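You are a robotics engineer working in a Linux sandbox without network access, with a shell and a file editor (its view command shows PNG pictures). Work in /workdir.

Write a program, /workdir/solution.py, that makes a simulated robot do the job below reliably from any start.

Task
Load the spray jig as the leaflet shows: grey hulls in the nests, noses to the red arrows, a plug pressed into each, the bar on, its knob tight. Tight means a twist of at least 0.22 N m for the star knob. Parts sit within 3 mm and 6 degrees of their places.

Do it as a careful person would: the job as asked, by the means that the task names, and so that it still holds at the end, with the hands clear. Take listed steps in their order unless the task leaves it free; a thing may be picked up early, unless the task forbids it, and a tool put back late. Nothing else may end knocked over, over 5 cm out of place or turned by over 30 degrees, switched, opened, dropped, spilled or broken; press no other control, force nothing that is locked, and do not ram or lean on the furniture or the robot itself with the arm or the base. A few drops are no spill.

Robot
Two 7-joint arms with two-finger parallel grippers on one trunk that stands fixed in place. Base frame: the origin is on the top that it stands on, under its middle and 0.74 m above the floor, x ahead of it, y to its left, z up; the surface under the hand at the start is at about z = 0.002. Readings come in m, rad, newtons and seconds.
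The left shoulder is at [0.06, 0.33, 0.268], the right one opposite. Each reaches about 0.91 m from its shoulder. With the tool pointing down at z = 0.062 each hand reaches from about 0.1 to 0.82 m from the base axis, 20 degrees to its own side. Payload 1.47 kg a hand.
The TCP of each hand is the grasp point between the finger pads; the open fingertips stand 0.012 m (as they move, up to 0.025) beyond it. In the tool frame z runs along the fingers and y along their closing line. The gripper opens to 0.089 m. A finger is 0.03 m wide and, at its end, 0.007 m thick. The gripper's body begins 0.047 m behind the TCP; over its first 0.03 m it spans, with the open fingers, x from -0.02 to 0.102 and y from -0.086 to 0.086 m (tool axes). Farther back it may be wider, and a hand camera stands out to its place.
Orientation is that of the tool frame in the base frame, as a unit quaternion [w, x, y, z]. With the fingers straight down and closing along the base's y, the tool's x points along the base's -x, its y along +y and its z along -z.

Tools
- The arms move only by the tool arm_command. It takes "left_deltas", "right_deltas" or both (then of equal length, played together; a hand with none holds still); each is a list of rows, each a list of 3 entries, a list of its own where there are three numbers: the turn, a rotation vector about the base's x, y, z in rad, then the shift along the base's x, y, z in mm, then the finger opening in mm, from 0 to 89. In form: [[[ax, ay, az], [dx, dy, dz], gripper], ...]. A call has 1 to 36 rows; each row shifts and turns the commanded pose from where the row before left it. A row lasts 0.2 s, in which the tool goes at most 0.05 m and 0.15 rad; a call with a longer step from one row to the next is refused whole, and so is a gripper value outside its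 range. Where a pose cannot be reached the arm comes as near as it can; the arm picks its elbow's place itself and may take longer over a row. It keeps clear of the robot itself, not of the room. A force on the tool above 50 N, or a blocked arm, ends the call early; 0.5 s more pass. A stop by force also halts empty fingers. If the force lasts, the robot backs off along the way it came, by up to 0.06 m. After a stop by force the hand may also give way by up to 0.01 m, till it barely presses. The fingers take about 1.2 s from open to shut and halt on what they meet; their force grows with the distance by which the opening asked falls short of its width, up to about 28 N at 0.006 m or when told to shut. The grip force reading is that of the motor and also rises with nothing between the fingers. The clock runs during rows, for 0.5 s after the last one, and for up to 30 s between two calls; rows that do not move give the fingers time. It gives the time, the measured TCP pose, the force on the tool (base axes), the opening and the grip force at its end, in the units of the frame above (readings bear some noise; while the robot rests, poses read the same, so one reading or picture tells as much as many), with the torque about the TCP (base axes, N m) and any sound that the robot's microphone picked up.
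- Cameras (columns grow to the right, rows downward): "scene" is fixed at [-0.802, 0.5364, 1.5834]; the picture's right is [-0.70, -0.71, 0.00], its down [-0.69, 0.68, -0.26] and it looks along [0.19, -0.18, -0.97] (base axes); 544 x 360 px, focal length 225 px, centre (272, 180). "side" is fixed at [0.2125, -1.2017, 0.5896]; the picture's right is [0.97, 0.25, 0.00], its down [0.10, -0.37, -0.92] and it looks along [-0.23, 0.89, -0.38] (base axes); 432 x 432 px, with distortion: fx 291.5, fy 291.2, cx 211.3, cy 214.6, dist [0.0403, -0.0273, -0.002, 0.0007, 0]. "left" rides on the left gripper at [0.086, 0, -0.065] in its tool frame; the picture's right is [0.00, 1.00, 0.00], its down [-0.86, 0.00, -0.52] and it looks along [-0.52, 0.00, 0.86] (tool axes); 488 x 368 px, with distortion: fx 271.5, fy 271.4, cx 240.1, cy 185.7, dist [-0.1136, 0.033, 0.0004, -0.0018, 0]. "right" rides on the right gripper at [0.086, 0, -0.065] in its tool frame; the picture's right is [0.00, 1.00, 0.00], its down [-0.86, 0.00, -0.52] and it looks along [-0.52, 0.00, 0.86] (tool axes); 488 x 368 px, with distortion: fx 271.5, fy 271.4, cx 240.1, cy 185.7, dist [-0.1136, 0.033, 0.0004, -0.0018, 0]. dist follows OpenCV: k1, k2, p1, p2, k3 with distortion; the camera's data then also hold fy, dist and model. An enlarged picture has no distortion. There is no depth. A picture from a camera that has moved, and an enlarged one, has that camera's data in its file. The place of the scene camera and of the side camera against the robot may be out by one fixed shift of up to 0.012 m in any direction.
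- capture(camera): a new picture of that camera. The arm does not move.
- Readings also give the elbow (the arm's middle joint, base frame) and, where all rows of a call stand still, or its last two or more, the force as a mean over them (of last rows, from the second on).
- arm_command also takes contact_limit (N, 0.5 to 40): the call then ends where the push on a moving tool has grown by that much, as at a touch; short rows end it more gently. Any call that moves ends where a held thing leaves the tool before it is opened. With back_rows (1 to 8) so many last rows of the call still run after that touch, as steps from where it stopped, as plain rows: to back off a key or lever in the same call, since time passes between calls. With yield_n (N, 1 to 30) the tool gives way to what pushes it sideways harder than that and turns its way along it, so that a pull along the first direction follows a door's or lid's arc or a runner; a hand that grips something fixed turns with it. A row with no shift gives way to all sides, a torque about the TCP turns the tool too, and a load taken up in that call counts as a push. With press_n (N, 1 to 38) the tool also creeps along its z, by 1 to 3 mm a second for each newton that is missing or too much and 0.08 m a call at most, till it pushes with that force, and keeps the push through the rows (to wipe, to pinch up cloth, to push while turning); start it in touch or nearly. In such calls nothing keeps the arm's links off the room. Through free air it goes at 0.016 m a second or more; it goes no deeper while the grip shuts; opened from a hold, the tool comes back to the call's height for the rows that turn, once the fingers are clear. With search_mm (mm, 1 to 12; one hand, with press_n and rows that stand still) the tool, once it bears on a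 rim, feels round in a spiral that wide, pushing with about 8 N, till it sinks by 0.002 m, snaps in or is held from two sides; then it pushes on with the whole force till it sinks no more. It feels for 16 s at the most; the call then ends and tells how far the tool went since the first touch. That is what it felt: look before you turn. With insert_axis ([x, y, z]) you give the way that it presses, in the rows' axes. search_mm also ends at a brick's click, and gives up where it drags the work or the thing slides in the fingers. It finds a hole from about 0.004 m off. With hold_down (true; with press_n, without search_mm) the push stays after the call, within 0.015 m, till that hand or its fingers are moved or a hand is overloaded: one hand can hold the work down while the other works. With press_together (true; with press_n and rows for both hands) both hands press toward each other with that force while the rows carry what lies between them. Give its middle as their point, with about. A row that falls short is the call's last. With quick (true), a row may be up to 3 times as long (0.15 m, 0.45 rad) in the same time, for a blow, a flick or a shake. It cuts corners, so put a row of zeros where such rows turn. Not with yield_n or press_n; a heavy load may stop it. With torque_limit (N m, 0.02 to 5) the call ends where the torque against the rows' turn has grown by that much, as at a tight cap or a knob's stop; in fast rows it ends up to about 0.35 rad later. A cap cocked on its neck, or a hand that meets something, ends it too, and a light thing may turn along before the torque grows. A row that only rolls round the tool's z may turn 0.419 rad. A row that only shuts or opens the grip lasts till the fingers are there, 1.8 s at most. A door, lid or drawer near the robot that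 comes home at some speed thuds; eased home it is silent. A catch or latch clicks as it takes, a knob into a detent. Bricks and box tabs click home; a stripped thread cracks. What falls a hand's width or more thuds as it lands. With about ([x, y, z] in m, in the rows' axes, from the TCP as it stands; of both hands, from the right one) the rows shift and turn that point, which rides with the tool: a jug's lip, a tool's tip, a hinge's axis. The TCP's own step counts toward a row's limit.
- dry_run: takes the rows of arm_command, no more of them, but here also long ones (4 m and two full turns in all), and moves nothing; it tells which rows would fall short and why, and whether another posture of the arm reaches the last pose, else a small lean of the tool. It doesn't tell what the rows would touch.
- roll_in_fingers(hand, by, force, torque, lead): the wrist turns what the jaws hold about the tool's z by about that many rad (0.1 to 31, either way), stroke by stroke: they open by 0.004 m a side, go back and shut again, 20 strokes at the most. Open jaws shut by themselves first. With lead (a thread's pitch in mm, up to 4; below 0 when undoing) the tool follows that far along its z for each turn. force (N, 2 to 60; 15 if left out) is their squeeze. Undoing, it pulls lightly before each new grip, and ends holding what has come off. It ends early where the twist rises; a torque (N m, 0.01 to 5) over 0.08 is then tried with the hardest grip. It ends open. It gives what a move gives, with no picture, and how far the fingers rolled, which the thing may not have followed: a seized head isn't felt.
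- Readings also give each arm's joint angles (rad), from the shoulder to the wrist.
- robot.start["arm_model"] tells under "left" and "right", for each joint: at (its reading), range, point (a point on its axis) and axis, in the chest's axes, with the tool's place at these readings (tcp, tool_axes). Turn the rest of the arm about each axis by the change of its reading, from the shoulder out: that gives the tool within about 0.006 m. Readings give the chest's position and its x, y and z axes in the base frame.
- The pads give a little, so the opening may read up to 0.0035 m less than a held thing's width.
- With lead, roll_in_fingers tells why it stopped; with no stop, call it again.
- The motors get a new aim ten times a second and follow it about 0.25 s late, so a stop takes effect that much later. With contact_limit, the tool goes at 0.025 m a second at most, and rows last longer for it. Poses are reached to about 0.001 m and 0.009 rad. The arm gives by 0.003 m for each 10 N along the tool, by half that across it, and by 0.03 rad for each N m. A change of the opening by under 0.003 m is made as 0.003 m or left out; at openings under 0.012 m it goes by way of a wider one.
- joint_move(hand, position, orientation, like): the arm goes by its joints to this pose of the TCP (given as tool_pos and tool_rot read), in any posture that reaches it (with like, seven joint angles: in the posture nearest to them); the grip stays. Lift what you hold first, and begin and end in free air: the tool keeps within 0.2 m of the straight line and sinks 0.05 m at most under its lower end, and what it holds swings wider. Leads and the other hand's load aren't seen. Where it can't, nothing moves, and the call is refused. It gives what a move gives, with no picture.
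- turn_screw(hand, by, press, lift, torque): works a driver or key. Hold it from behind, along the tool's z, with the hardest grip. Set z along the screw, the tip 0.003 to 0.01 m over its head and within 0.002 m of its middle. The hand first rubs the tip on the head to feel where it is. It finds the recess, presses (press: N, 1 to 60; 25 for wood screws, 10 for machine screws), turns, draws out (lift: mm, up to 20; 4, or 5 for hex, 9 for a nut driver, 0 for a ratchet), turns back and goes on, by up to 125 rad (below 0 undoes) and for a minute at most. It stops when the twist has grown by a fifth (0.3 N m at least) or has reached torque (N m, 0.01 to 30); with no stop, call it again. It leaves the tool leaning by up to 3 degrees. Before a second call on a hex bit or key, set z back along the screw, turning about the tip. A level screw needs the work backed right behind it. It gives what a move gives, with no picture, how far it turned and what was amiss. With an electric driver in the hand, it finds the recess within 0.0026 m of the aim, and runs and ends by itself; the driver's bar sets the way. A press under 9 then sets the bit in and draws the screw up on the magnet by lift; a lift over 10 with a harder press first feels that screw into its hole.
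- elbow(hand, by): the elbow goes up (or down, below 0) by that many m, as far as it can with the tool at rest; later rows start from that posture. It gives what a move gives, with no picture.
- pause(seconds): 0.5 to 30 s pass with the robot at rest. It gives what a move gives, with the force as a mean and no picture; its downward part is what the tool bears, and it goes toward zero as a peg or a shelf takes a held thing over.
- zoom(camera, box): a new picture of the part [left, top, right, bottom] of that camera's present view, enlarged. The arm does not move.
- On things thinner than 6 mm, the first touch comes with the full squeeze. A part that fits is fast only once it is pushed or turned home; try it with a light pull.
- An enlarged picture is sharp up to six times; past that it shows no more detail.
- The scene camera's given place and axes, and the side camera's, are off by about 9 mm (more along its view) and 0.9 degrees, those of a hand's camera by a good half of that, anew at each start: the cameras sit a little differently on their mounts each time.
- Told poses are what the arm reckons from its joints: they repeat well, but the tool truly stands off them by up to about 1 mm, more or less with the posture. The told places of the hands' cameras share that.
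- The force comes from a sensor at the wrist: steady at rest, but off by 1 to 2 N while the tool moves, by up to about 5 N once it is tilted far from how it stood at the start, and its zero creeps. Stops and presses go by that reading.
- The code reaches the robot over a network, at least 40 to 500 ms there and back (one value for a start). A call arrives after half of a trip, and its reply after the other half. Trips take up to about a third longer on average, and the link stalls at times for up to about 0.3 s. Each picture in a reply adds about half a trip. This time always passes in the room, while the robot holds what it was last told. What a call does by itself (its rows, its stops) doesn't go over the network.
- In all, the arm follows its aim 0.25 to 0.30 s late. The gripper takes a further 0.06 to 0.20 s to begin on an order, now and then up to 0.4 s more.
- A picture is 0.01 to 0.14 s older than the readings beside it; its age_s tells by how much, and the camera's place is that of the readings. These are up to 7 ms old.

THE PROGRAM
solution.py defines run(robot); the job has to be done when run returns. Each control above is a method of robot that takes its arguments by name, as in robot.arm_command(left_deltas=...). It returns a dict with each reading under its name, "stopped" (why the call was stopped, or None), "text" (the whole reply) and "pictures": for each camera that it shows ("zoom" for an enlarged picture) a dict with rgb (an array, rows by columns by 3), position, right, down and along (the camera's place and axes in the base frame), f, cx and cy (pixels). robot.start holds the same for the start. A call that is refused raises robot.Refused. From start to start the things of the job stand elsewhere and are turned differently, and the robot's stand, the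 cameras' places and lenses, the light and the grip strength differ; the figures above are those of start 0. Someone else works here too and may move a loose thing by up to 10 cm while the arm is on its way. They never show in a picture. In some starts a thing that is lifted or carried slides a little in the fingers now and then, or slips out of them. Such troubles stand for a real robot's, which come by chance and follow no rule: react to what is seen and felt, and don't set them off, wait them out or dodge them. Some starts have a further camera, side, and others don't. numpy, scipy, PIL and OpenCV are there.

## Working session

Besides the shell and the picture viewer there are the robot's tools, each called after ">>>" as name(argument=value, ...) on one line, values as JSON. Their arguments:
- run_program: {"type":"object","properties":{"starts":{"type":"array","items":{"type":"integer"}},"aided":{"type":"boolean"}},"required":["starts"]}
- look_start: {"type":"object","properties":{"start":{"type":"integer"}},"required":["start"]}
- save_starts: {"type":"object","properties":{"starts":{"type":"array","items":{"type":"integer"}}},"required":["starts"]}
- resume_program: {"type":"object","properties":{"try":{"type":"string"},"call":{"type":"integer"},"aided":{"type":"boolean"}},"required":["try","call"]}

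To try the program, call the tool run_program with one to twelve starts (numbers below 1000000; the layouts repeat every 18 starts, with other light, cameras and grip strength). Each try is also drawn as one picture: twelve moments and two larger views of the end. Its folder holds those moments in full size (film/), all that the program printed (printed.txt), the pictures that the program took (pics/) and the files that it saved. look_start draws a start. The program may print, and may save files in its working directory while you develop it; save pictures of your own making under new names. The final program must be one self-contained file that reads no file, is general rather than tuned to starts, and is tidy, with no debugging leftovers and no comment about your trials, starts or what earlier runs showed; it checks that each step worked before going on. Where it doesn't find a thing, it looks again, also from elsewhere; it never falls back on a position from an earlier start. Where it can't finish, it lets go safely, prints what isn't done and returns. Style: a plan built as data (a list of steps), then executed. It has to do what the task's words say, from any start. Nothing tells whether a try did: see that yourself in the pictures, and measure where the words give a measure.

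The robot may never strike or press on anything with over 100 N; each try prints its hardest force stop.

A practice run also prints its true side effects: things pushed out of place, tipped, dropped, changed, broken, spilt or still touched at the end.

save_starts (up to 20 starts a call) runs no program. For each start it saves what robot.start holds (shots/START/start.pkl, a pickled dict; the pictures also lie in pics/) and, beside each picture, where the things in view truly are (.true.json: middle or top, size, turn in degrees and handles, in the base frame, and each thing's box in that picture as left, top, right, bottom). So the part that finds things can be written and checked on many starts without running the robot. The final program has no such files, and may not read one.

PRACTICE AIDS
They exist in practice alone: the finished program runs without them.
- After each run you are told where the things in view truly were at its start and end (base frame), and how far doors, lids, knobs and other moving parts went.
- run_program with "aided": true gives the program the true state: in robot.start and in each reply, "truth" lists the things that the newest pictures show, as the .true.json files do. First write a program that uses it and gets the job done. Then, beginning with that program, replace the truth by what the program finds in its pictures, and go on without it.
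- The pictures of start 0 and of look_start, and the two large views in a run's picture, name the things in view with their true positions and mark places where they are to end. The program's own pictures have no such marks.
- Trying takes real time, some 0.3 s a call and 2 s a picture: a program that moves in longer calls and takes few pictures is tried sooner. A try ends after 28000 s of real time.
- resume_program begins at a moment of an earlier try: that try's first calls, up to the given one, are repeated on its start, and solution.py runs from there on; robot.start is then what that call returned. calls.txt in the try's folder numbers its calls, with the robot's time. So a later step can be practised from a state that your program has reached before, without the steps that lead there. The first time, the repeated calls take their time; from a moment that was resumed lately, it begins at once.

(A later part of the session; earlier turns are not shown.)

```bash
cd /workdir && ls && wc -l src/* && cat src/a_geometry.py src/b_view.py src/c_fit.py
```

```text
L
S
a.png
a_knob.png
a_plug.png
b.png
build.py
d0.npy
dev.py
devtail.py
drops.py
ed.py
geo.py
m1.png
m2.png
mont.py
o1.txt
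o2.txt
old
pics
pm.py
runs
shots
solution.py
src
start0
t1.py
t2.py
t_ba.py
t_cal.py
t_d.py
t_f.py
t_j.py
t_list.py
t_m.py
t_mont.py
t_n.py
t_or.py
t_plan.py
t_tum.py
t_w.py
vt.py
x1.py
x2.py
x3.py
x4.py
x_drop.py
   90 src/a_geometry.py
  132 src/b_view.py
  133 src/c_fit.py
   66 src/d_shapes.py
  101 src/e_find.py
   88 src/e_tumbled.py
   64 src/f_room.py
  235 src/g_arm.py
   65 src/h_grasp.py
  361 src/i_job.py
 1335 total
"""Load the spray jig: four hulls, a plug in each, the clamp bar, the star knob.

Everything is found with the hand cameras. Each camera's mount is first calibrated on the
jig's red arrows; parts are then located by fitting models of their edges to the pictures.
Lengths are in m and angles in rad; a pose is a 4 x 4 matrix in the base frame.
"""
from collections import namedtuple
from dataclasses import dataclass
from itertools import permutations, product

import cv2
import numpy as np
from scipy.ndimage import gaussian_filter1d
from scipy.optimize import least_squares
from scipy.spatial.transform import Rotation

MM = 0.001
DEG = np.pi / 180
UP = np.array([0.0, 0.0, 1.0])


class Trouble(Exception):
    """A move or a check did not work out; the step may be tried again."""


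# ---------------------------------------------------------------- geometry

def turn(x=0.0, y=0.0, z=0.0):
    """The rotation matrix of a rotation vector."""
    return Rotation.from_rotvec([x, y, z]).as_matrix()


def frame(position=(0, 0, 0), axes=np.eye(3)):
    pose = np.eye(4)
    pose[:3, :3], pose[:3, 3] = axes, position
    return pose


def carry(pose, points):
    """Points given in a pose's own frame, in the frame that the pose is given in."""
    return np.asarray(points, float) @ pose[:3, :3].T + pose[:3, 3]


def unit(vectors):
    return vectors / np.maximum(np.linalg.norm(vectors, axis=-1, keepdims=True), 1e-12)


def wrap(angle):
    return (angle + np.pi) % (2 * np.pi) - np.pi


def heading(vector):
    return np.arctan2(vector[1], vector[0])


def toward(angle):
    return np.array([np.cos(angle), np.sin(angle), 0.0])


def tilt(pose):
    """How far a pose's z leans from straight up."""
    return np.arccos(np.clip(pose[2, 2], -1, 1))


def angle_between(a, b):
    return Rotation.from_matrix(a[:3, :3].T @ b[:3, :3]).magnitude()


def between(a, b, share):
    """The pose that share of the way from a to b."""
    spin = Rotation.from_matrix(b[:3, :3] @ a[:3, :3].T).as_rotvec()
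    return frame(a[:3, 3] + share * (b - a)[:3, 3], turn(*share * spin) @ a[:3, :3])


def apart(a, b):
    """The level distance between two points."""
    return np.hypot(a[0] - b[0], a[1] - b[1])


def ring(radius, z, count=48, lobe=0.0):
    """Points round the z axis; `lobe` is the height of six lobes, two of them along y."""
    angle = np.arange(count) * 2 * np.pi / count
    radius = radius - lobe * np.cos(6 * angle)
    return np.c_[radius * np.cos(angle), radius * np.sin(angle), np.full(count, z)]


def box(xs, ys, zs):
    return np.array([(x, y, z) for x in xs for y in ys for z in zs], float)


# ---------------------------------------------------------------- pictures

PAD_HALF = 16 * MM                              # half the width of a finger
CREAM = np.array([182.0, 178.0, 170.0])         # pictures are scaled to give the jig this colour
CHANNELS = {"light": (0.3, 0.5, 0.2), "dark": (0, -1, 0),
            "red": (1, -0.5, -0.5), "blue": (-0.5, -0.5, 1)}


def fingertip(opening):
    """How far the fingertips stand beyond the TCP; they swing on 55 mm links."""
    return np.sqrt(0.055 ** 2 - (opening / 2 - 0.009) ** 2) - 0.030


def finger_blocks(opening):
    """The corners of the fingers and their links, as convex blocks in the tool frame."""
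    tip, half = fingertip(opening), opening / 2
    for side in (-1, 1):
        pad = box((-PAD_HALF, PAD_HALF), (half, half + 0.007), (tip - 0.042, tip))
        back = box((-0.009, 0.009), (half + 0.007, half + 0.013), (tip - 0.042, tip - 0.008))
        joint = box((-PAD_HALF, PAD_HALF), (half, half + 0.016), (tip - 0.052, tip - 0.042))
        knuckle = box((-0.008, 0.008), (half / 2 + 0.04, half / 2 + 0.063), (-0.06, -0.048))
        for block in (np.r_[pad, back], np.r_[joint, knuckle]):
            yield block * (1, side, 1)


class View:
    """A picture of a hand camera, with that camera's pose in the tool frame and its gains."""

    def __init__(self, picture, tool, opening, camera, gains):
        self.rgb = np.float32(picture["rgb"] * gains)
        self.focal = np.array([picture["f"], picture.get("fy", picture["f"])])
        self.middle = np.array([picture["cx"], picture["cy"]]) - 0.5
        self.lens = np.array(picture.get("dist", np.zeros(5)), float)
        self.tool, self.opening = tool, opening
        self.channels = {name: self.rgb @ np.float32(mix) for name, mix in CHANNELS.items()}
        self.remount(camera)

    def remount(self, camera):
        self.pose = self.tool @ camera
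        self.eye = self.pose[:3, 3]
        self._free = None

    def project(self, points):
        local = (points - self.eye) @ self.pose[:3, :3]
        depth = np.maximum(local[..., 2], 1e-3)
        x, y = np.clip(local[..., 0] / depth, -3, 3), np.clip(local[..., 1] / depth, -3, 3)
        k1, k2, p1, p2, k3 = self.lens
        r2 = x * x + y * y
        radial = 1 + r2 * (k1 + r2 * (k2 + r2 * k3))
        bent = np.stack([x * radial + 2 * p1 * x * y + p2 * (r2 + 2 * x * x),
                         y * radial + 2 * p2 * x * y + p1 * (r2 + 2 * y * y)], axis=-1)
        return bent * self.focal + self.middle

    def cast(self, pixels, z):
        """Where the pixels' rays meet the level z."""
        flat = (np.asarray(pixels, float).reshape(-1, 1, 2) - self.middle) / self.focal
        flat = cv2.undistortPointsIter(flat, np.eye(3), self.lens, None, None, (3, 20, 1e-9))
        rays = np.c_[flat[:, 0], np.ones(len(flat))] @ self.pose[:3, :3].T
        return self.eye + rays * (z - self.eye[2]) / np.minimum(rays[:, 2:], -1e-3)

    def sample(self, image, points):
        """An image of this view's size, read at a grid of points in space."""
        pixels = self.project(points).astype(np.float32)
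        return cv2.remap(image, pixels[..., 0], pixels[..., 1], cv2.INTER_LINEAR)

    def cover(self, pose, solids):
        """A mask of the pixels that convex solids at a pose cover."""
        mask = np.zeros(self.rgb.shape[:2], np.uint8)
        for solid in solids:
            corners = np.clip(self.project(carry(pose, solid)), -2000, 2000)
            cv2.fillConvexPoly(mask, cv2.convexHull(np.int32(16 * corners)), 1, shift=4)
        return mask

    @property
    def free(self):
        """1 where the picture shows the room, 0 at its border and on the hand's fingers."""
        if self._free is None:
            fingers = self.cover(self.tool, finger_blocks(self.opening))
            self._free = np.float32(np.pad(1 - fingers[2:-2, 2:-2], 2))
        return self._free

    def shows(self, points):
        return self.sample(self.free, np.reshape(points, (1, -1, 3)))[0] > 0.99

    def plan(self, z, cell=1 * MM, span=0.36):
        """The picture as seen from above on the level z: (points, colours, where known)."""
        middle = self.cast([np.array(self.rgb.shape[1::-1]) / 2], z)[0]
        steps = np.arange(-span, span, cell)
        points = np.stack(np.meshgrid(middle[0] + steps, middle[1] + steps, [z]), axis=-1)[:, :, 0]
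        return points, self.sample(self.rgb, points), self.sample(self.free, points) > 0.99


def is_red(rgb):
    return rgb[..., 0] > 1.35 * np.maximum(rgb[..., 1], rgb[..., 2]) + 6


def is_blue(rgb):
    return (rgb[..., 2] > 1.5 * rgb[..., 0] + 10) & (rgb[..., 2] > 1.2 * rgb[..., 1] + 4)


def is_green(rgb):
    return (rgb[..., 1] > 1.15 * rgb[..., 0] + 2) & (rgb[..., 1] > 1.04 * rgb[..., 2])


def is_plain(rgb):
    return ~(is_red(rgb) | is_green(rgb) | is_blue(rgb))


def is_black(rgb):
    return is_plain(rgb) & (rgb.max(axis=-1) < 95)


def is_grey(rgb):
    """Primer is darker than the table and cooler than the jig, also where that is in shadow."""
    red, green, blue = np.moveaxis(rgb / CREAM, -1, 0)
    return is_plain(rgb) & ((green < 0.3) | (green < 0.9) & (blue > 1.025 * red))


def disc(size):
    return cv2.getStructuringElement(cv2.MORPH_ELLIPSE, (size, size))


def patches(mask, least, most):
    """The connected patches of a mask with an area in that range, each as its indices."""
    count, labels, stats, _ = cv2.connectedComponentsWithStats(mask.astype(np.uint8))
    for label in range(1, count):
        left, top, width, height, area = stats[label]
        if least <= area <= most:
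            rows, columns = np.nonzero(labels[top:top + height, left:left + width] == label)
            yield rows + top, columns + left


# ---------------------------------------------------------------- fitting shapes to pictures

# Edge points, each with the direction along the edge and the one across it. A "line" is thin
# and dark, a "hole" is dark on its inner side, an "outline" is a solid's edge against the room.
Edges = namedtuple("Edges", "kind points along across")
# How far along its normal each edge point was found, and by how much blur may swell it.
Measured = namedtuple("Measured", "points normals offsets swell found")


def straights(kind, segments, z, spacing=2 * MM):
    """Level edges between points given in mm; an outline runs anticlockwise."""
    points, along = [], []
    for start, end in np.array(segments, float) * MM:
        count = max(2, round(np.linalg.norm(end - start) / spacing))
        points += [(*point, z) for point in np.linspace(start, end, count)]
        along += [(*unit(end - start), 0)] * count
    return Edges(kind, np.array(points), np.array(along), np.cross(along, UP))


def holes(radius, z, xs=(0,)):
    outward = np.tile(ring(1, 0, round(radius * 6000)), (len(xs), 1))
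    middles = np.repeat([(x, 0, z) for x in xs], len(outward) // len(xs), axis=0)
    return Edges("hole", middles + radius * outward, np.cross(UP, outward), outward)


def outlines(solids, view):
    """The edges that convex solids, given as point clouds, show against their background."""
    pixels = [view.project(solid).astype(np.float32) for solid in solids]
    corners = [cv2.convexHull(shown, returnPoints=False)[:, 0] for shown in pixels]
    for index, solid in enumerate(solids):
        loop = solid[np.r_[corners[index], corners[index][0]]]
        way = np.r_[0, np.cumsum(np.linalg.norm(np.diff(loop, axis=0), axis=1))]
        stations = np.arange(0.5 * MM, way[-1], max(1.2 * MM, way[-1] / 250))
        side = np.searchsorted(way, stations) - 1
        along = unit(loop[side + 1] - loop[side])
        points = loop[side] + along * (stations - way[side])[:, None]
        keep = np.ones(len(points), bool)
        for other in set(range(len(solids))) - {index}:
            polygon = pixels[other][corners[other]]
            keep &= [cv2.pointPolygonTest(polygon, tuple(pixel), True) < -1
                     for pixel in view.project(points)]
        if keep.any():
            across = np.cross(along, points - view.eye)
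            yield Edges("outline", points[keep], along[keep], across[keep])


def faces(pose, view):
    """Whether a part at that pose has its top toward the camera."""
    return unit(view.eye - pose[:3, 3]) @ pose[:3, 2] > 0.3


def edges_in_view(shape, pose, view):
    """The edges of a shape at that pose which face the camera."""
    if not shape.marks:
        yield from outlines([carry(pose, solid) for solid in shape.solids], view)
    elif faces(pose, view):
        for kind, points, along, across in shape.marks:
            points, axes = carry(pose, points), pose[:3, :3].T
            along, across = along @ axes, across @ axes
            near = np.sum(across * unit(view.eye - points), axis=1) > -0.25
            keep = near | (kind != "hole")
            if keep.any():
                yield Edges(kind, points[keep], along[keep], across[keep])


def measure(shape, edges, view, reach):
    """Search across each edge point for the edge itself."""
    rays = edges.points - view.eye
    normals = unit(np.cross(edges.along, rays))
    normals *= np.sign(np.sum(normals * edges.across, axis=1))[:, None]
    blur = max(np.median(np.linalg.norm(rays, axis=1)) / view.focal[0], 0.25 * MM)
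    step = blur / 2
    count = int(reach / step) + 1
    offsets = np.arange(-count - 6, count + 7) * step
    grid = edges.points[:, None] + offsets[:, None] * normals[:, None]
    image = view.channels[shape.colour if edges.kind == "outline" else "light"]
    profile = np.mean([view.sample(image, grid + shift * edges.along[:, None])
                       for shift in (-0.6 * MM, 0, 0.6 * MM)], axis=0)
    if edges.kind == "line":
        response, least = 4 * gaussian_filter1d(profile, 2, order=2), 0.4
    else:
        sign = 1 if edges.kind == "hole" else -1
        response, least = 2 * sign * gaussian_filter1d(profile, 2, order=1), 2.5
    free = view.sample(view.free, grid) > 0.99
    response = np.where(free[:, :-6] & free[:, 6:], response[:, 3:-3], 0)[:, 2:-2]
    offsets = offsets[5:-5]
    best = 1 + np.argmax((response * np.exp(-0.3 * (offsets / reach) ** 2))[:, 1:-1], axis=1)
    before, peak, after = (response[np.arange(len(best)), best + k] for k in (-1, 0, 1))
    fine = np.clip((before - after) / np.minimum(2 * (before - 2 * peak + after), -1e-6), -1, 1)
    shown = free[:, count + 3] & free[:, count + 9]
    found = (peak > least) & (peak >= 0.9 * np.maximum(before, after))
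    swell = np.full(len(best), blur * (edges.kind == "outline"))
    columns = edges.points, normals, offsets[best] + fine * step, swell, found
    return Measured(*(column[shown] for column in columns))


def measure_all(shape, pose, views, reach):
    parts = [measure(shape, edges, view, reach) for view in views
             for edges in edges_in_view(shape, pose, view)]
    empty = np.zeros((0, 3)), np.zeros((0, 3)), np.zeros(0), np.zeros(0), np.zeros(0, bool)
    return Measured(*(np.concatenate(column) for column in zip(empty, *parts)))


def agreement(shape, pose, view):
    """The share of a shape's visible edges that the picture shows where the pose has them.
    Each kind of edge counts the same."""
    slack = 0.35 * MM + 0.4 * np.linalg.norm(pose[:3, 3] - view.eye) / view.focal[0]
    hits = {}
    for edges in edges_in_view(shape, pose, view):
        seen = measure(shape, edges, view, 2 * MM)
        hits.setdefault(edges.kind, []).extend(seen.found & (abs(seen.offsets) < slack))
    return np.mean([sum(kind) / max(len(kind), 20) for kind in hits.values()] or [0])


def fit(shape, pose, views, slack, axes=np.eye(3), reach=4 * MM):
    """Refine a pose. `slack` is how far it may be off along and about each of `axes`."""
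    slack, total = np.array(slack), np.zeros(6)
    for reach in (reach, reach, 3 * MM, 2 * MM, 1.5 * MM, 1.5 * MM):
        seen = measure_all(shape, pose, views, reach)
        points, normals, offsets, swell, _ = (column[seen.found] for column in seen)
        pivot = carry(pose, shape.middle)
        slope = np.c_[normals @ axes, np.cross(points - pivot, normals) @ axes] * slack
        slope, change = np.c_[slope, swell], np.zeros(7)
        for scale in (reach, reach / 2, reach / 4, reach / 4):
            weight = 1 / (1 + ((offsets - slope @ change) / scale) ** 2) ** 2 / (1 * MM) ** 2
            change = np.linalg.solve(slope.T * weight @ slope + np.eye(7),
                                     slope.T * weight @ offsets - np.r_[total, 0])
        total += change[:6]
        shift, spin = (change[:6] * slack).reshape(2, 3) @ axes.T
        pose = frame(pivot + shift, turn(*spin)) @ frame(-pivot) @ pose
    return pose
```

```bash
cd /workdir && cat src/d_shapes.py src/e_find.py src/e_tumbled.py
```

```text
# ---------------------------------------------------------------- the parts and the jig

@dataclass(eq=False)
class Shape:
    """A part as the cameras see it. Its origin is on its underside, on its hole or axis."""
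    name: str
    solids: list            # convex point clouds
    tint: object            # tells which pixels have its colour
    colour: str             # the channel in which its outline stands out, if any
    marks: list             # Edges on its top; without any, it is known by its outline
    period: float           # the turn about z after which it looks the same; 0 if it is round

    @property
    def points(self):
        return np.vstack(self.solids)

    @property
    def cloud(self):
        """Points all through the box that holds it."""
        spans = zip(self.points.min(axis=0), self.points.max(axis=0))
        return box(*(np.linspace(low, high, 2 + int((high - low) / 0.012)) for low, high in spans))

    @property
    def size(self):
        return np.ptp(self.points, axis=0)

    @property
    def middle(self):
        return self.points.min(axis=0) + self.size / 2

    def about_middle(self, axes):
        """The change of pose that turns it about its middle."""
        return frame(self.middle, axes) @ frame(-self.middle)


DECK = 21.5 * MM
GROOVES = ([((-50, y), (22, y)) for y in (-18, 18)] + [((-38.2, -15), (-38.2, 15))]
           + [((x, 19 * side), (x, 23 * side))
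              for x in (-43, -31.2, -16.3, -3.3, 10.5) for side in (-1, 1)])
HULL = Shape("hull", [box((-0.055, 0.045), (-0.0247, 0.0247), (0, DECK))], is_grey, None,
             [holes(10.7 * MM, DECK), straights("line", GROOVES, DECK)], 2 * np.pi)        # nose along x
PLUG = Shape("plug", [np.r_[ring(0.0118, 0.018), ring(0.0128, 0.017), ring(0.0128, 0.0063)],
                      np.r_[ring(0.0102, 0.006), ring(0.0100, 0.004), ring(0.0083, 0)]],
             is_red, "red", [], 0)
BAR_RIM = [((-178, -10), (178, -10)), ((180, -8), (180, 8)),
           ((178, 10), (-178, 10)), ((-180, 8), (-180, -8))]
BAR = Shape("bar", [box((x, x + 0.06), (-0.01, 0.01), (0, 0.012)) for x in np.linspace(-0.18, 0.12, 6)],
            is_blue, "blue",
            [holes(4.9 * MM, 0.012, (-0.1685, 0, 0.1685)),
             straights("outline", BAR_RIM, 0.012, 4 * MM)], np.pi)
KNOB = Shape("knob", [np.r_[ring(0.0159, 0.021, lobe=0.0011), ring(0.0171, 0.019, lobe=0.0012),
                            ring(0.0171, 0.008, lobe=0.0012)],
                      np.r_[ring(0.0092, 0.008), ring(0.0092, 0)]], is_black, "dark", [], np.pi / 3)

# The jig's frame is on the table under the stud, with x pointing as the arrows do.
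FLOOR = 3 * MM              # loose parts lie on the table, the mat or a tray: this high, +- 3 mm
PLATE = 10 * MM
NESTS = (-0.120, -0.046, 0.046, 0.120)
ARROWS = np.array([(0.053, y, PLATE) for y in NESTS])
POSTS = np.array([(0, -0.1685, 0.059), (0, 0, 0.064), (0, 0.1685, 0.059)])
LEAFLET = -0.165            # the nearest that its front edge comes
WALL = -0.595               # the wall beside the bench
LOOKOUTS = [(-0.02, -0.35, 0), (-0.02, 0.35, 0), (0.16, 0, 0), (-0.07, 0, 0), (0.2, -0.17, 0),
            (0.2, 0.17, 0), (-0.1, -0.42, 0), (-0.1, 0.45, 0)]
# Until the jig has been seen, the arms move as if the wall and the leaflet were this near.
CRAMPED = frame((0.31, -0.05, 0), turn(z=np.pi))
# ---------------------------------------------------------------- finding things in a picture

def spot_arrows(view):
    """The middles of the small red triangles on the level of the jig's plate."""
    points, rgb, known = view.plan(PLATE)
    redness = rgb @ np.float32(CHANNELS["red"])
    for rows, columns in patches(is_red(rgb) & known, 90, 330):
        top, left = max(rows.min() - 4, 0), max(columns.min() - 4, 0)
        window = np.s_[top:rows.max() + 5, left:columns.max() + 5]
        if known[window].all():
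            low, high = np.percentile(redness[window], (20, 95))
            weight = np.clip((redness[window] - low) / (high - low) - 0.25, 0, 0.5)
            yield np.tensordot(weight, points[window], 2) / weight.sum()


def spot_jig(view):
    """The jig's pose and its four arrows as the view has them, or None."""
    arrows = np.array(list(spot_arrows(view)))
    for a, b in permutations(arrows, 2):
        pose = frame(axes=turn(z=heading(b - a) - np.pi / 2))
        pose[:3, 3] = (a + b) / 2 - carry(pose, ARROWS).mean(axis=0)
        gaps = np.linalg.norm(carry(pose, ARROWS)[:, None] - arrows, axis=2)
        if gaps.min(axis=1).max() < 8 * MM:
            beyond = view.sample(view.rgb, carry(pose, ARROWS + (0.03, 0, 0))[None])
            behind = view.sample(view.rgb, carry(pose, ARROWS - (0.03, 0, 0))[None])
            if is_green(beyond).sum() > is_green(behind).sum():
                return pose, arrows[gaps.argmin(axis=1)]
    return None


def groove_depth(view, poses):
    """How clearly the picture shows the grooves of a hull's deck at each of these poses."""
    grooves = HULL.marks[1]
    grids = [np.array([carry(pose, grooves.points + shift * grooves.across) for pose in poses])
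             for shift in (-2 * MM, 0, 2 * MM)]
    side, groove, other = (view.sample(view.channels["light"], grid) for grid in grids)
    shown = view.sample(view.free, grids[1]) > 0.99
    return np.mean(np.clip(np.minimum(side, other) - groove, -5, 10) * shown, axis=1)


def spot_hulls(view):
    """A hull is a dark hole amid grey; the grooves on its deck tell how it is turned."""
    points, rgb, known = view.plan(FLOOR + DECK)
    light = rgb @ np.float32(CHANNELS["light"])
    dark = light < 0.5 * cv2.morphologyEx(light, cv2.MORPH_CLOSE, np.ones((25, 25)))
    dark = cv2.morphologyEx(np.uint8(dark & known), cv2.MORPH_OPEN, disc(11))
    for patch in patches(dark, 200, 520):
        hole = points[patch].mean(axis=0) - (0, 0, DECK)
        rim = view.sample(view.rgb, hole + ring(0.015, DECK)[None])
        if np.mean(is_blue(rim) | is_green(rim)) < 0.15:
            poses = [frame(hole, turn(z=yaw * DEG)) for yaw in np.arange(0, 360, 1.5)]
            best = poses[np.argmax(groove_depth(view, poses))]
            yield [best, best @ frame(axes=turn(z=np.pi))]


def spot_plugs(view):
    points, rgb, known = view.plan(FLOOR + 0.012)
    for patch in patches(is_red(rgb) & known, 330, 1500):
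        yield [frame(points[patch].mean(axis=0) - (0, 0, 0.012))]


def spot_bars(view):
    """The bar is a long blue strip; of its ends, only one need be in view."""
    points, rgb, known = view.plan(FLOOR + 0.008, span=0.45)
    blue = np.uint8(is_blue(rgb) & known)
    wide = cv2.morphologyEx(blue, cv2.MORPH_OPEN, np.ones((41, 41)))
    wide = cv2.dilate(wide, np.ones((31, 31))) | cv2.dilate(np.uint8(~known), np.ones((9, 9)))
    for patch in patches(blue > wide, 2500, 16000):
        strip = points[patch] - (0, 0, 0.008)
        middle = strip.mean(axis=0)
        along = np.linalg.svd(strip - middle, full_matrices=False)[2][0]
        low, high = np.percentile((strip - middle) @ along, (0.3, 99.7))
        if high - low > 0.15 and len(strip) * MM ** 2 > 0.014 * (high - low):
            yield [frame(middle + shift * along, turn(z=heading(along)))
                   for shift in (low + 0.18, high - 0.18)]


def spot_knobs(view):
    points, rgb, known = view.plan(FLOOR + 0.014)
    dark = cv2.morphologyEx(np.uint8(is_black(rgb) & known), cv2.MORPH_CLOSE, disc(5))
    for patch in patches(cv2.morphologyEx(dark, cv2.MORPH_OPEN, disc(25)), 600, 2600):
        middle = points[patch].mean(axis=0) - (0, 0, 0.014)
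        yield [frame(middle, turn(z=yaw * DEG)) for yaw in (0, 20, 40)]


SPOTTERS = {HULL: spot_hulls, PLUG: spot_plugs, BAR: spot_bars, KNOB: spot_knobs}


def lying(shape):
    """The slack for fitting a part that stands on the bench."""
    return 5 * MM, 5 * MM, 2 * MM, 0, 0, 0.1 * bool(shape.period)


def sight(shape, view):
    """The poses of all parts of that shape which a view shows standing upright."""
    for guesses in SPOTTERS[shape](view):
        poses = [fit(shape, guess, [view], lying(shape)) for guess in guesses]
        scores = [agreement(shape, pose, view) for pose in poses]
        best = np.argmax(groove_depth(view, poses) if shape is HULL else scores)
        if scores[best] > 0.5:
            yield poses[best]
# ---------------------------------------------------------------- parts that lie anyhow

def evidence(shape, view, others):
    """An image that is 1 where a view has a part's colour and -1 where not. It is 0 where the
    fingers hide the room, and where one of the others, each (pose, solids), gives that colour."""
    image = np.where(shape.tint(cv2.GaussianBlur(view.rgb, (0, 0), 0.7)), 1, -1) * view.free
    for other in others:
        image[(cv2.dilate(view.cover(*other), disc(5)) > 0) & (image > 0)] = 0
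    return np.float32(image)


def spot_blobs(shape, view, image):
    """Rough poses wherever such an image has a patch of about the part's size, clearest first."""
    points, _, _ = view.plan(FLOOR + 0.015, 2 * MM)
    plan = view.sample(image, points)
    length, width, height = shape.size
    steps = np.arange(-length / 2 - 0.02, length / 2 + 0.021, 2 * MM)
    yaws = np.arange(0, np.pi, 0.012 / length) if length > 2 * width else [0]
    scores = []
    for yaw in yaws:
        x, y, _ = abs(box(steps, steps, [0])[:, [1, 0, 2]] @ turn(z=yaw)).T
        core = (x < 0.42 * length) & (y < 0.35 * (width + height) / 2)
        around = (x < length / 2 + 0.016) & (y < width / 2 + 0.016) & (y > width / 2 + 0.006)
        kernel = (core / core.sum() - 0.5 * around / around.sum()).reshape(len(steps), -1)
        scores.append(cv2.filter2D(plan, -1, kernel, borderType=cv2.BORDER_CONSTANT))
    best = np.max(scores, axis=0)
    while best.max() > 0.6:
        peak = np.unravel_index(best.argmax(), best.shape)
        yaw = yaws[np.argmax([score[peak] for score in scores])]
        yield frame(points[peak], turn(z=yaw)) @ frame(-shape.middle)
        x, y, _ = np.moveaxis(abs((points - points[peak]) @ turn(z=yaw)), -1, 0)
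        best[(x < 0.7 * length) & (y < 0.5 * width + 0.008)] = 0


def tally(shape, pose, views, images):
    """The sum of the evidence within a part's silhouettes, and their area."""
    masks = [view.cover(pose, shape.solids) for view in views]
    areas = [cv2.countNonZero(mask) for mask in masks]
    return np.dot([cv2.mean(*pair)[0] for pair in zip(images, masks)], areas), sum(areas)


def climb(shape, pose, score, freedoms):
    """Shift and turn a part about its middle for as long as that raises a score."""
    levers = np.r_[1, 1, 1, np.hypot(*(np.roll(shape.size, k) for k in (1, 2))) / 2]
    best = score(pose)
    for step in (4 * MM, 2 * MM, 1 * MM):
        moves = [sign * step * row for row in np.diag(1 / levers)[:freedoms] for sign in (1, -1)]
        moves = [shape.about_middle(turn(*move[3:])) @ frame(move[:3]) for move in moves]
        before = -np.inf
        while best > before:
            before = best
            for move in moves:
                if (value := score(pose @ move)) > best:
                    best, pose = value, pose @ move
    return pose


def tumbled(shape, slack):
    """The slack for fitting a part that lies anyhow, along and about its own axes."""
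    return *[slack] * 3, *(2 * slack / shape.size[[1, 0, 0]] * (1, 1, bool(shape.period)))


def resolve(shape, rough, views, images):
    """The pose of a part that the first view shows at a rough one, and how well it fills it."""
    def score(pose):
        return tally(shape, pose, views, images)[0]

    def merit(pose):
        marked = [agreement(shape, pose, view) - 0.45 for view in views if faces(pose, view)]
        return score(pose) / area + (sum(marked) / len(views) if shape is HULL else 0)

    middle = carry(rough, shape.middle)
    along = [frame(views[0].cast(views[0].project(middle), z)[0] - middle) @ rough
             for z in np.arange(0.008, 0.07, 0.005)]
    pose = climb(shape, max(along, key=score), score, 3)
    area = tally(shape, pose, views, images)[1]
    pitch = np.arcsin(min(0.02 / shape.size[0], 1)) * (1.2 if shape.marks else 1.7)
    poses = [pose @ shape.about_middle(turn(x=roll * DEG) @ turn(y=share * pitch))
             for roll in range(0, 180 if shape.marks else 360, 30) for share in (-1, -0.5, 0, 0.5, 1)]
    poses = [climb(shape, pose, score, 6) for pose in sorted(poses, key=score)[-16:]]
    poses = sorted(poses, key=score)[-3:]
    if shape.marks:
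        flips = [shape.about_middle(np.diag(signs)) for signs in ((1, 1, 1), (-1, -1, 1), (1, -1, -1), (-1, 1, -1))]
        poses = [pose @ flip for pose in poses for flip in flips]
    for _ in range(2):
        poses = [fit(shape, pose, views, tumbled(shape, 3 * MM), pose[:3, :3], 5 * MM) for pose in poses]
    pose = max(poses, key=merit)
    return pose, score(pose) / area
```

```bash
cd /workdir && cat src/f_room.py src/g_arm.py
```

```text
# ---------------------------------------------------------------- room to move

# A box in its own frame, grown by a radius all round.
Block = namedtuple("Block", "pose low high radius", defaults=(0,))


def block_of(shape, pose):
    return Block(pose, shape.points.min(axis=0), shape.points.max(axis=0))


def column(pose, height, radius):
    return Block(pose, (0, 0, -radius), (0, 0, height - radius), radius)


def rod(start, end, radius):
    spin = Rotation.align_vectors([end - start], [UP])[0].as_matrix()
    return Block(frame(start, spin), (0, 0, 0), (0, 0, np.linalg.norm(end - start)), radius)


MAST = [Block(frame(), (-0.02, -0.02, 0), (0.02, 0.02, 0.05), 0.03),
        Block(frame(), (-0.1, -0.04, 0.075), (0.082, 0.04, 0.112)),
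        column(frame((0, 0, 0.11), turn(y=-14 * DEG)), 0.8, 0.022)]


def fixtures(jig):
    """The robot's mast, the jig, the slope of the leaflet behind it and the wall beside it."""
    posts = [column(jig @ frame((0, y, 0)), z + 2 * MM, 7 * MM) for _, y, z in POSTS]
    slope = jig @ frame((LEAFLET, 0, 0), turn(y=-30 * DEG))
    return MAST + posts + [Block(jig, (-0.07, -0.185, 0), (0.065, 0.185, PLATE)),
                           Block(slope, (-0.3, -0.29, 0), (0, 0.29, 0.31)),
                           Block(jig, (-1, -2, -1), (1, WALL, 2))]


def clearances(points, blocks):
    """Each point's distance to the nearest block; it is below zero inside one."""
    least = np.full(len(points), np.inf)
    for pose, low, high, radius in blocks:
        local = (points - pose[:3, 3]) @ pose[:3, :3]
        out = np.maximum(low - local, local - high)
        distance = np.linalg.norm(np.maximum(out, 0), axis=1) + np.minimum(out.max(axis=1), 0)
        least = np.minimum(least, distance - radius)
    return least


def finger_points(opening):
    """Points all over the fingers, in the tool frame."""
    tip, half, span = fingertip(opening), opening / 2, np.linspace
    finger = np.r_[box(span(-PAD_HALF, PAD_HALF, 5), (half, half + 0.007), span(tip - 0.04, tip, 6)),
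                   box((-0.009, 0, 0.009), [half + 0.013], span(tip - 0.05, tip - 0.008, 6))]
    return np.r_[finger, finger * (1, -1, 1)]


def body_points(opening):
    """Points all over the gripper's links and body, its camera and the wrist."""
    span, knuckle = np.linspace, opening / 2 + 0.042
    return np.r_[box((-0.012, 0.012), span(-knuckle, knuckle, 11), [-0.048]),
                 box(span(-0.02, 0.102, 9), span(-0.04, 0.04, 6), (-0.047, -0.08)),
                 *(ring(0.045, z, 12) for z in (-0.09, -0.13, -0.17, -0.22))]


def elbow_room(tool, opening, blocks):
    """The free distance round a hand at that pose. Its body also has to clear the trays' rims."""
    fingers, body = carry(tool, finger_points(opening)), carry(tool, body_points(opening))
    return min(clearances(np.r_[fingers, body], blocks).min(), body[:, 2].min() - 0.016)
# ---------------------------------------------------------------- the arms

DOWN = np.diag([-1.0, 1.0, -1.0])
WIDE = 0.089                # the widest opening
TRAVEL = 0.078              # nothing on the bench but the leaflet stands this high


class Dropped(Trouble):
    """The held part has left the fingers."""


def stance(position, yaw, lean=0.0):
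    """A pose of the tool. Its camera faces along `yaw`; `lean` tips it toward straight down."""
    return frame(position, turn(z=yaw) @ turn(y=lean) @ DOWN)


def raised(pose, by):
    return frame(UP * by) @ pose


def told_pose(picture):
    axes = np.column_stack([picture["right"], picture["down"], picture["along"]])
    return frame(picture["position"], Rotation.from_matrix(axes).as_matrix())


class Linkage:
    """An arm's kinematics, from the model that the robot gives."""

    def __init__(self, start, name):
        model = start["arm_model"][name]
        chest = frame(start["chest position"], np.transpose(start["chest axes"]))
        self.zero, self.limits = np.array(model["at"]), np.array(model["range"])
        self.points = carry(chest, model["point"])
        self.axes = unit(np.array(model["axis"]) @ chest[:3, :3].T)
        self.tool = chest @ frame(model["tcp"], np.transpose(model["tool_axes"]))
        self.shoulder = self.points[0]
        self.side = np.sign(self.shoulder[1])

    def place(self, angles):
        """The tool's pose, and a point and the axis of each joint."""
        pose, points, axes = np.eye(4), [], []
        for point, axis, change in zip(self.points, self.axes, angles - self.zero):
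            points.append(carry(pose, point))
            axes.append(pose[:3, :3] @ axis)
            spin = cv2.Rodrigues(axis * change)[0]
            pose = pose @ frame(point - spin @ point, spin)
        return pose @ self.tool, np.array(points), np.array(axes)

    def twist(self, tool):
        """About how far the last joint is from its middle, where the camera is on the outside."""
        return wrap(heading(tool[:3, 1]) + np.pi / 2 - heading(tool[:3, 3] - self.shoulder))

    def solve(self, tool):
        """The angles for a pose with the elbow straight up, or None if they are out of range."""
        bearing = heading(carry(tool, (0, 0, -0.2)) - self.shoulder)
        angles = np.array([-self.side * bearing, -0.2, 0, 2.3, 0, 1, self.side * self.twist(tool)])
        for _ in range(25):
            pose, points, axes = self.place(angles)
            spin = cv2.Rodrigues(tool[:3, :3] @ pose[:3, :3].T)[0][:, 0]
            miss = np.r_[(tool - pose)[:3, 3], 0.2 * spin]
            if np.linalg.norm(miss) < 0.3 * MM:
                angles[6] = wrap(angles[6])
                spare = np.minimum(angles - self.limits[:, 0], self.limits[:, 1] - angles)
                return angles if spare.min() > 0.06 else None
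            slope = np.c_[np.cross(axes, pose[:3, 3] - points), 0.2 * axes]
            slope[2] = 0
            step = slope @ np.linalg.solve(slope.T @ slope + 1e-4 * np.eye(6), miss)
            angles += step / max(1, 2 * abs(step).max())
        return None


class Arm:
    def __init__(self, robot, name):
        self.robot, self.name = robot, name
        self.linkage = Linkage(robot.start, name)
        self.shoulder, self.side = self.linkage.shoulder, self.linkage.side
        self.other = None           # the robot's other arm
        self.jig = None             # the jig's pose as this arm reckons it
        self.held = None            # the shape in the fingers
        self.grip = None            # its pose in the tool frame
        self.read(robot.start)
        self.asked = self.opening
        self.aim = self.tool        # the commanded pose, from which the next rows start
        self.mount = np.linalg.inv(self.tool) @ told_pose(robot.start["pictures"][name])
        self.camera = self.mount    # the camera's true pose in the tool frame, once calibrated

    def read(self, reply):
        w, x, y, z = reply[f"{self.name}_tool_rot"]
        self.tool = frame(reply[f"{self.name}_tool_pos"], Rotation.from_quat([x, y, z, w]).as_matrix())
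        self.opening = reply[f"{self.name}_gripper_width"]
        self.angles = np.array(reply[f"{self.name}_joint angles"])
        if reply["stopped"]:
            self.aim = self.tool
        if self.held and (self.opening < 6 * MM or "left the tool" in (reply["stopped"] or "")):
            shape, self.held = self.held, None
            raise Dropped(f"the {shape.name} slipped out of the fingers")
        return reply

    def look(self):
        """Take a picture. It tells the tool's orientation more finely than the readings do."""
        picture = self.robot.capture(camera=self.name)["pictures"][self.name]
        self.tool = frame(self.tool[:3, 3], told_pose(picture)[:3, :3] @ self.mount[:3, :3].T)
        return View(picture, self.tool, self.opening, self.camera)

    # ------------------------------------------------------------ short, straight moves

    def rows(self, goal, step, spin):
        here, rows = self.aim, []
        way = np.linalg.norm((goal - here)[:3, 3])
        count = int(max(way / step, angle_between(here, goal) / spin)) + 1
        for pose in [between(here, goal, (index + 1) / count) for index in range(count)]:
            rotation = Rotation.from_matrix(pose[:3, :3] @ here[:3, :3].T).as_rotvec().round(3)
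            shift = ((pose - here)[:3, 3] / MM).round(1)
            here = frame(here[:3, 3] + shift * MM, turn(*rotation) @ here[:3, :3])
            rows.append([rotation.tolist(), shift.tolist(), self.asked / MM])
        return rows

    def rest(self, count):
        return [[[0, 0, 0], [0, 0, 0], self.asked / MM]] * count

    def command(self, rows, **options):
        for first in range(0, len(rows), 36):
            deltas = {f"{self.name}_deltas": rows[first:first + 36]}
            reply = self.read(self.robot.arm_command(**deltas, **options))
            if reply["stopped"]:
                break
        return reply

    def arrive(self, goal, reply):
        if reply["stopped"] or np.linalg.norm((self.tool - goal)[:3, 3]) > 8 * MM:
            self.aim = self.tool
            raise Trouble(f"the {self.name} arm did not get there ({reply['stopped']})")
        self.aim = between(goal, self.tool, 0.4)            # each reading scatters a little

    def follow(self, goal):
        """Move straight through free air."""
        self.arrive(goal, self.command(self.rows(goal, 0.02, 0.1) + self.rest(2)))

    def feel(self, goal, force, step=4 * MM):
        """Move slowly till the goal is reached or the push has grown by that force."""
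        reply = self.command(self.rows(goal, step, 0.05) + self.rest(1), contact_limit=force)
        self.aim = self.tool
        return reply

    def set_fingers(self, opening):
        opening = min(opening, WIDE)
        if opening != self.asked:
            self.asked = opening
            self.command(self.rest(1))

    # ------------------------------------------------------------ long moves, by the joints

    def bulk(self):
        """Points all over the hand and its load, in the tool frame."""
        load = [carry(self.grip, self.held.cloud)] if self.held else []
        return np.vstack([finger_points(self.opening), body_points(self.opening), *load])

    def links(self):
        """The arm as it stands, as an obstacle for the other."""
        joints = self.linkage.place(self.angles)[1]
        chain = [joints[1], joints[3], joints[5], carry(self.tool, (0, 0, -0.04))]
        return [rod(*ends, 0.07) for ends in zip(chain, chain[1:])]

    def aloft(self, tool, height=TRAVEL):
        """That pose, raised if need be so that the hand and its load are above that height."""
        return raised(tool, max(0, height - carry(tool, self.bulk())[:, 2].min()))

    def link_room(self, angles, blocks):
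        """The free distance round the elbow, the forearm and the wrist."""
        joints = self.linkage.place(angles)[1]
        forearm = np.linspace(joints[3], joints[4], 6)
        return (clearances(forearm, blocks) - np.linspace(0.11, 0.07, 6)).min()

    def posture(self, tool, blocks):
        """The joint angles for a pose, or None if the arm can't safely take it."""
        angles = self.linkage.solve(tool)
        return angles if angles is not None and self.link_room(angles, blocks) > 0 else None

    def passes(self, first, last, blocks):
        """Whether the arm stays in free air, or at least gets no nearer to things, on the way."""
        bulk, room = self.bulk(), []
        for angles in np.linspace(first, last, 4 + int(8 * abs(last - first).max())):
            points = carry(self.linkage.place(angles)[0], bulk)
            room.append(min(self.link_room(angles, blocks), points[:, 2].min() - 0.06,
                            clearances(points, blocks).min() - 8 * MM))
        return min(room) >= min(0, room[0] - 1 * MM)

    def route(self, goal, blocks):
        """The poses, each with its joint angles, by which the arm can swing over to a goal."""
        spot = self.shoulder * (1, 1, 0) + (0.27, -0.15 * self.side, 0)
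        hub = stance(spot, self.easy_yaw(spot))
        for lift, detour in product((0, 0.02, 0.06), ([], [hub])):
            poses = [self.aloft(pose, TRAVEL + lift) for pose in (self.aim, *detour, goal)]
            first = self.angles if poses[0][2, 3] < self.aim[2, 3] + 0.01 else self.linkage.solve(poses[0])
            postures = [first] + [self.posture(pose, blocks) for pose in poses[1:]]
            if all(angles is not None for angles in postures) and all(
                    self.passes(*leg, blocks) for leg in zip(postures, postures[1:])):
                return list(zip(poses, postures))
        return None

    def travel(self, goals, blocks):
        """Go up and across to the first of these poses that can be reached; return it."""
        blocks = blocks + self.other.links()
        for goal in goals:
            route = self.posture(self.aloft(goal), blocks) is not None and self.route(goal, blocks)
            if route:
                self.rise_or_sink(route[0][0])
                if all(self.swing(*station) for station in route[1:]):
                    self.rise_or_sink(self.aloft(goal))
                    return goal
        raise Trouble(f"the {self.name} arm can't get there")

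    def rise_or_sink(self, goal):
        if abs(goal - self.aim)[2, 3] > 3 * MM:
            self.follow(goal)

    def swing(self, goal, angles):
        """Go to a pose in that posture; False if the robot finds itself in the way."""
        x, y, z, w = Rotation.from_matrix(goal[:3, :3]).as_quat().tolist()
        try:
            reply = self.robot.joint_move(hand=self.name, position=goal[:3, 3].tolist(),
                                          orientation=[w, x, y, z], like=angles.tolist())
        except self.robot.Refused:
            return False
        self.arrive(goal, self.read(reply))
        return True

    def easy_yaw(self, position):
        """The yaw that has the wrist in the middle of its range."""
        return heading(position - self.shoulder) + np.pi

    def outlook(self, spot, distance, swing, lean):
        """A pose from which the camera sees a spot at that distance, clear of the fingers."""
        tool = stance(spot, self.easy_yaw(spot) + swing, lean)
        return tool @ frame(-self.camera[:3, 3] - distance * turn(y=-23 * DEG) @ UP)
```

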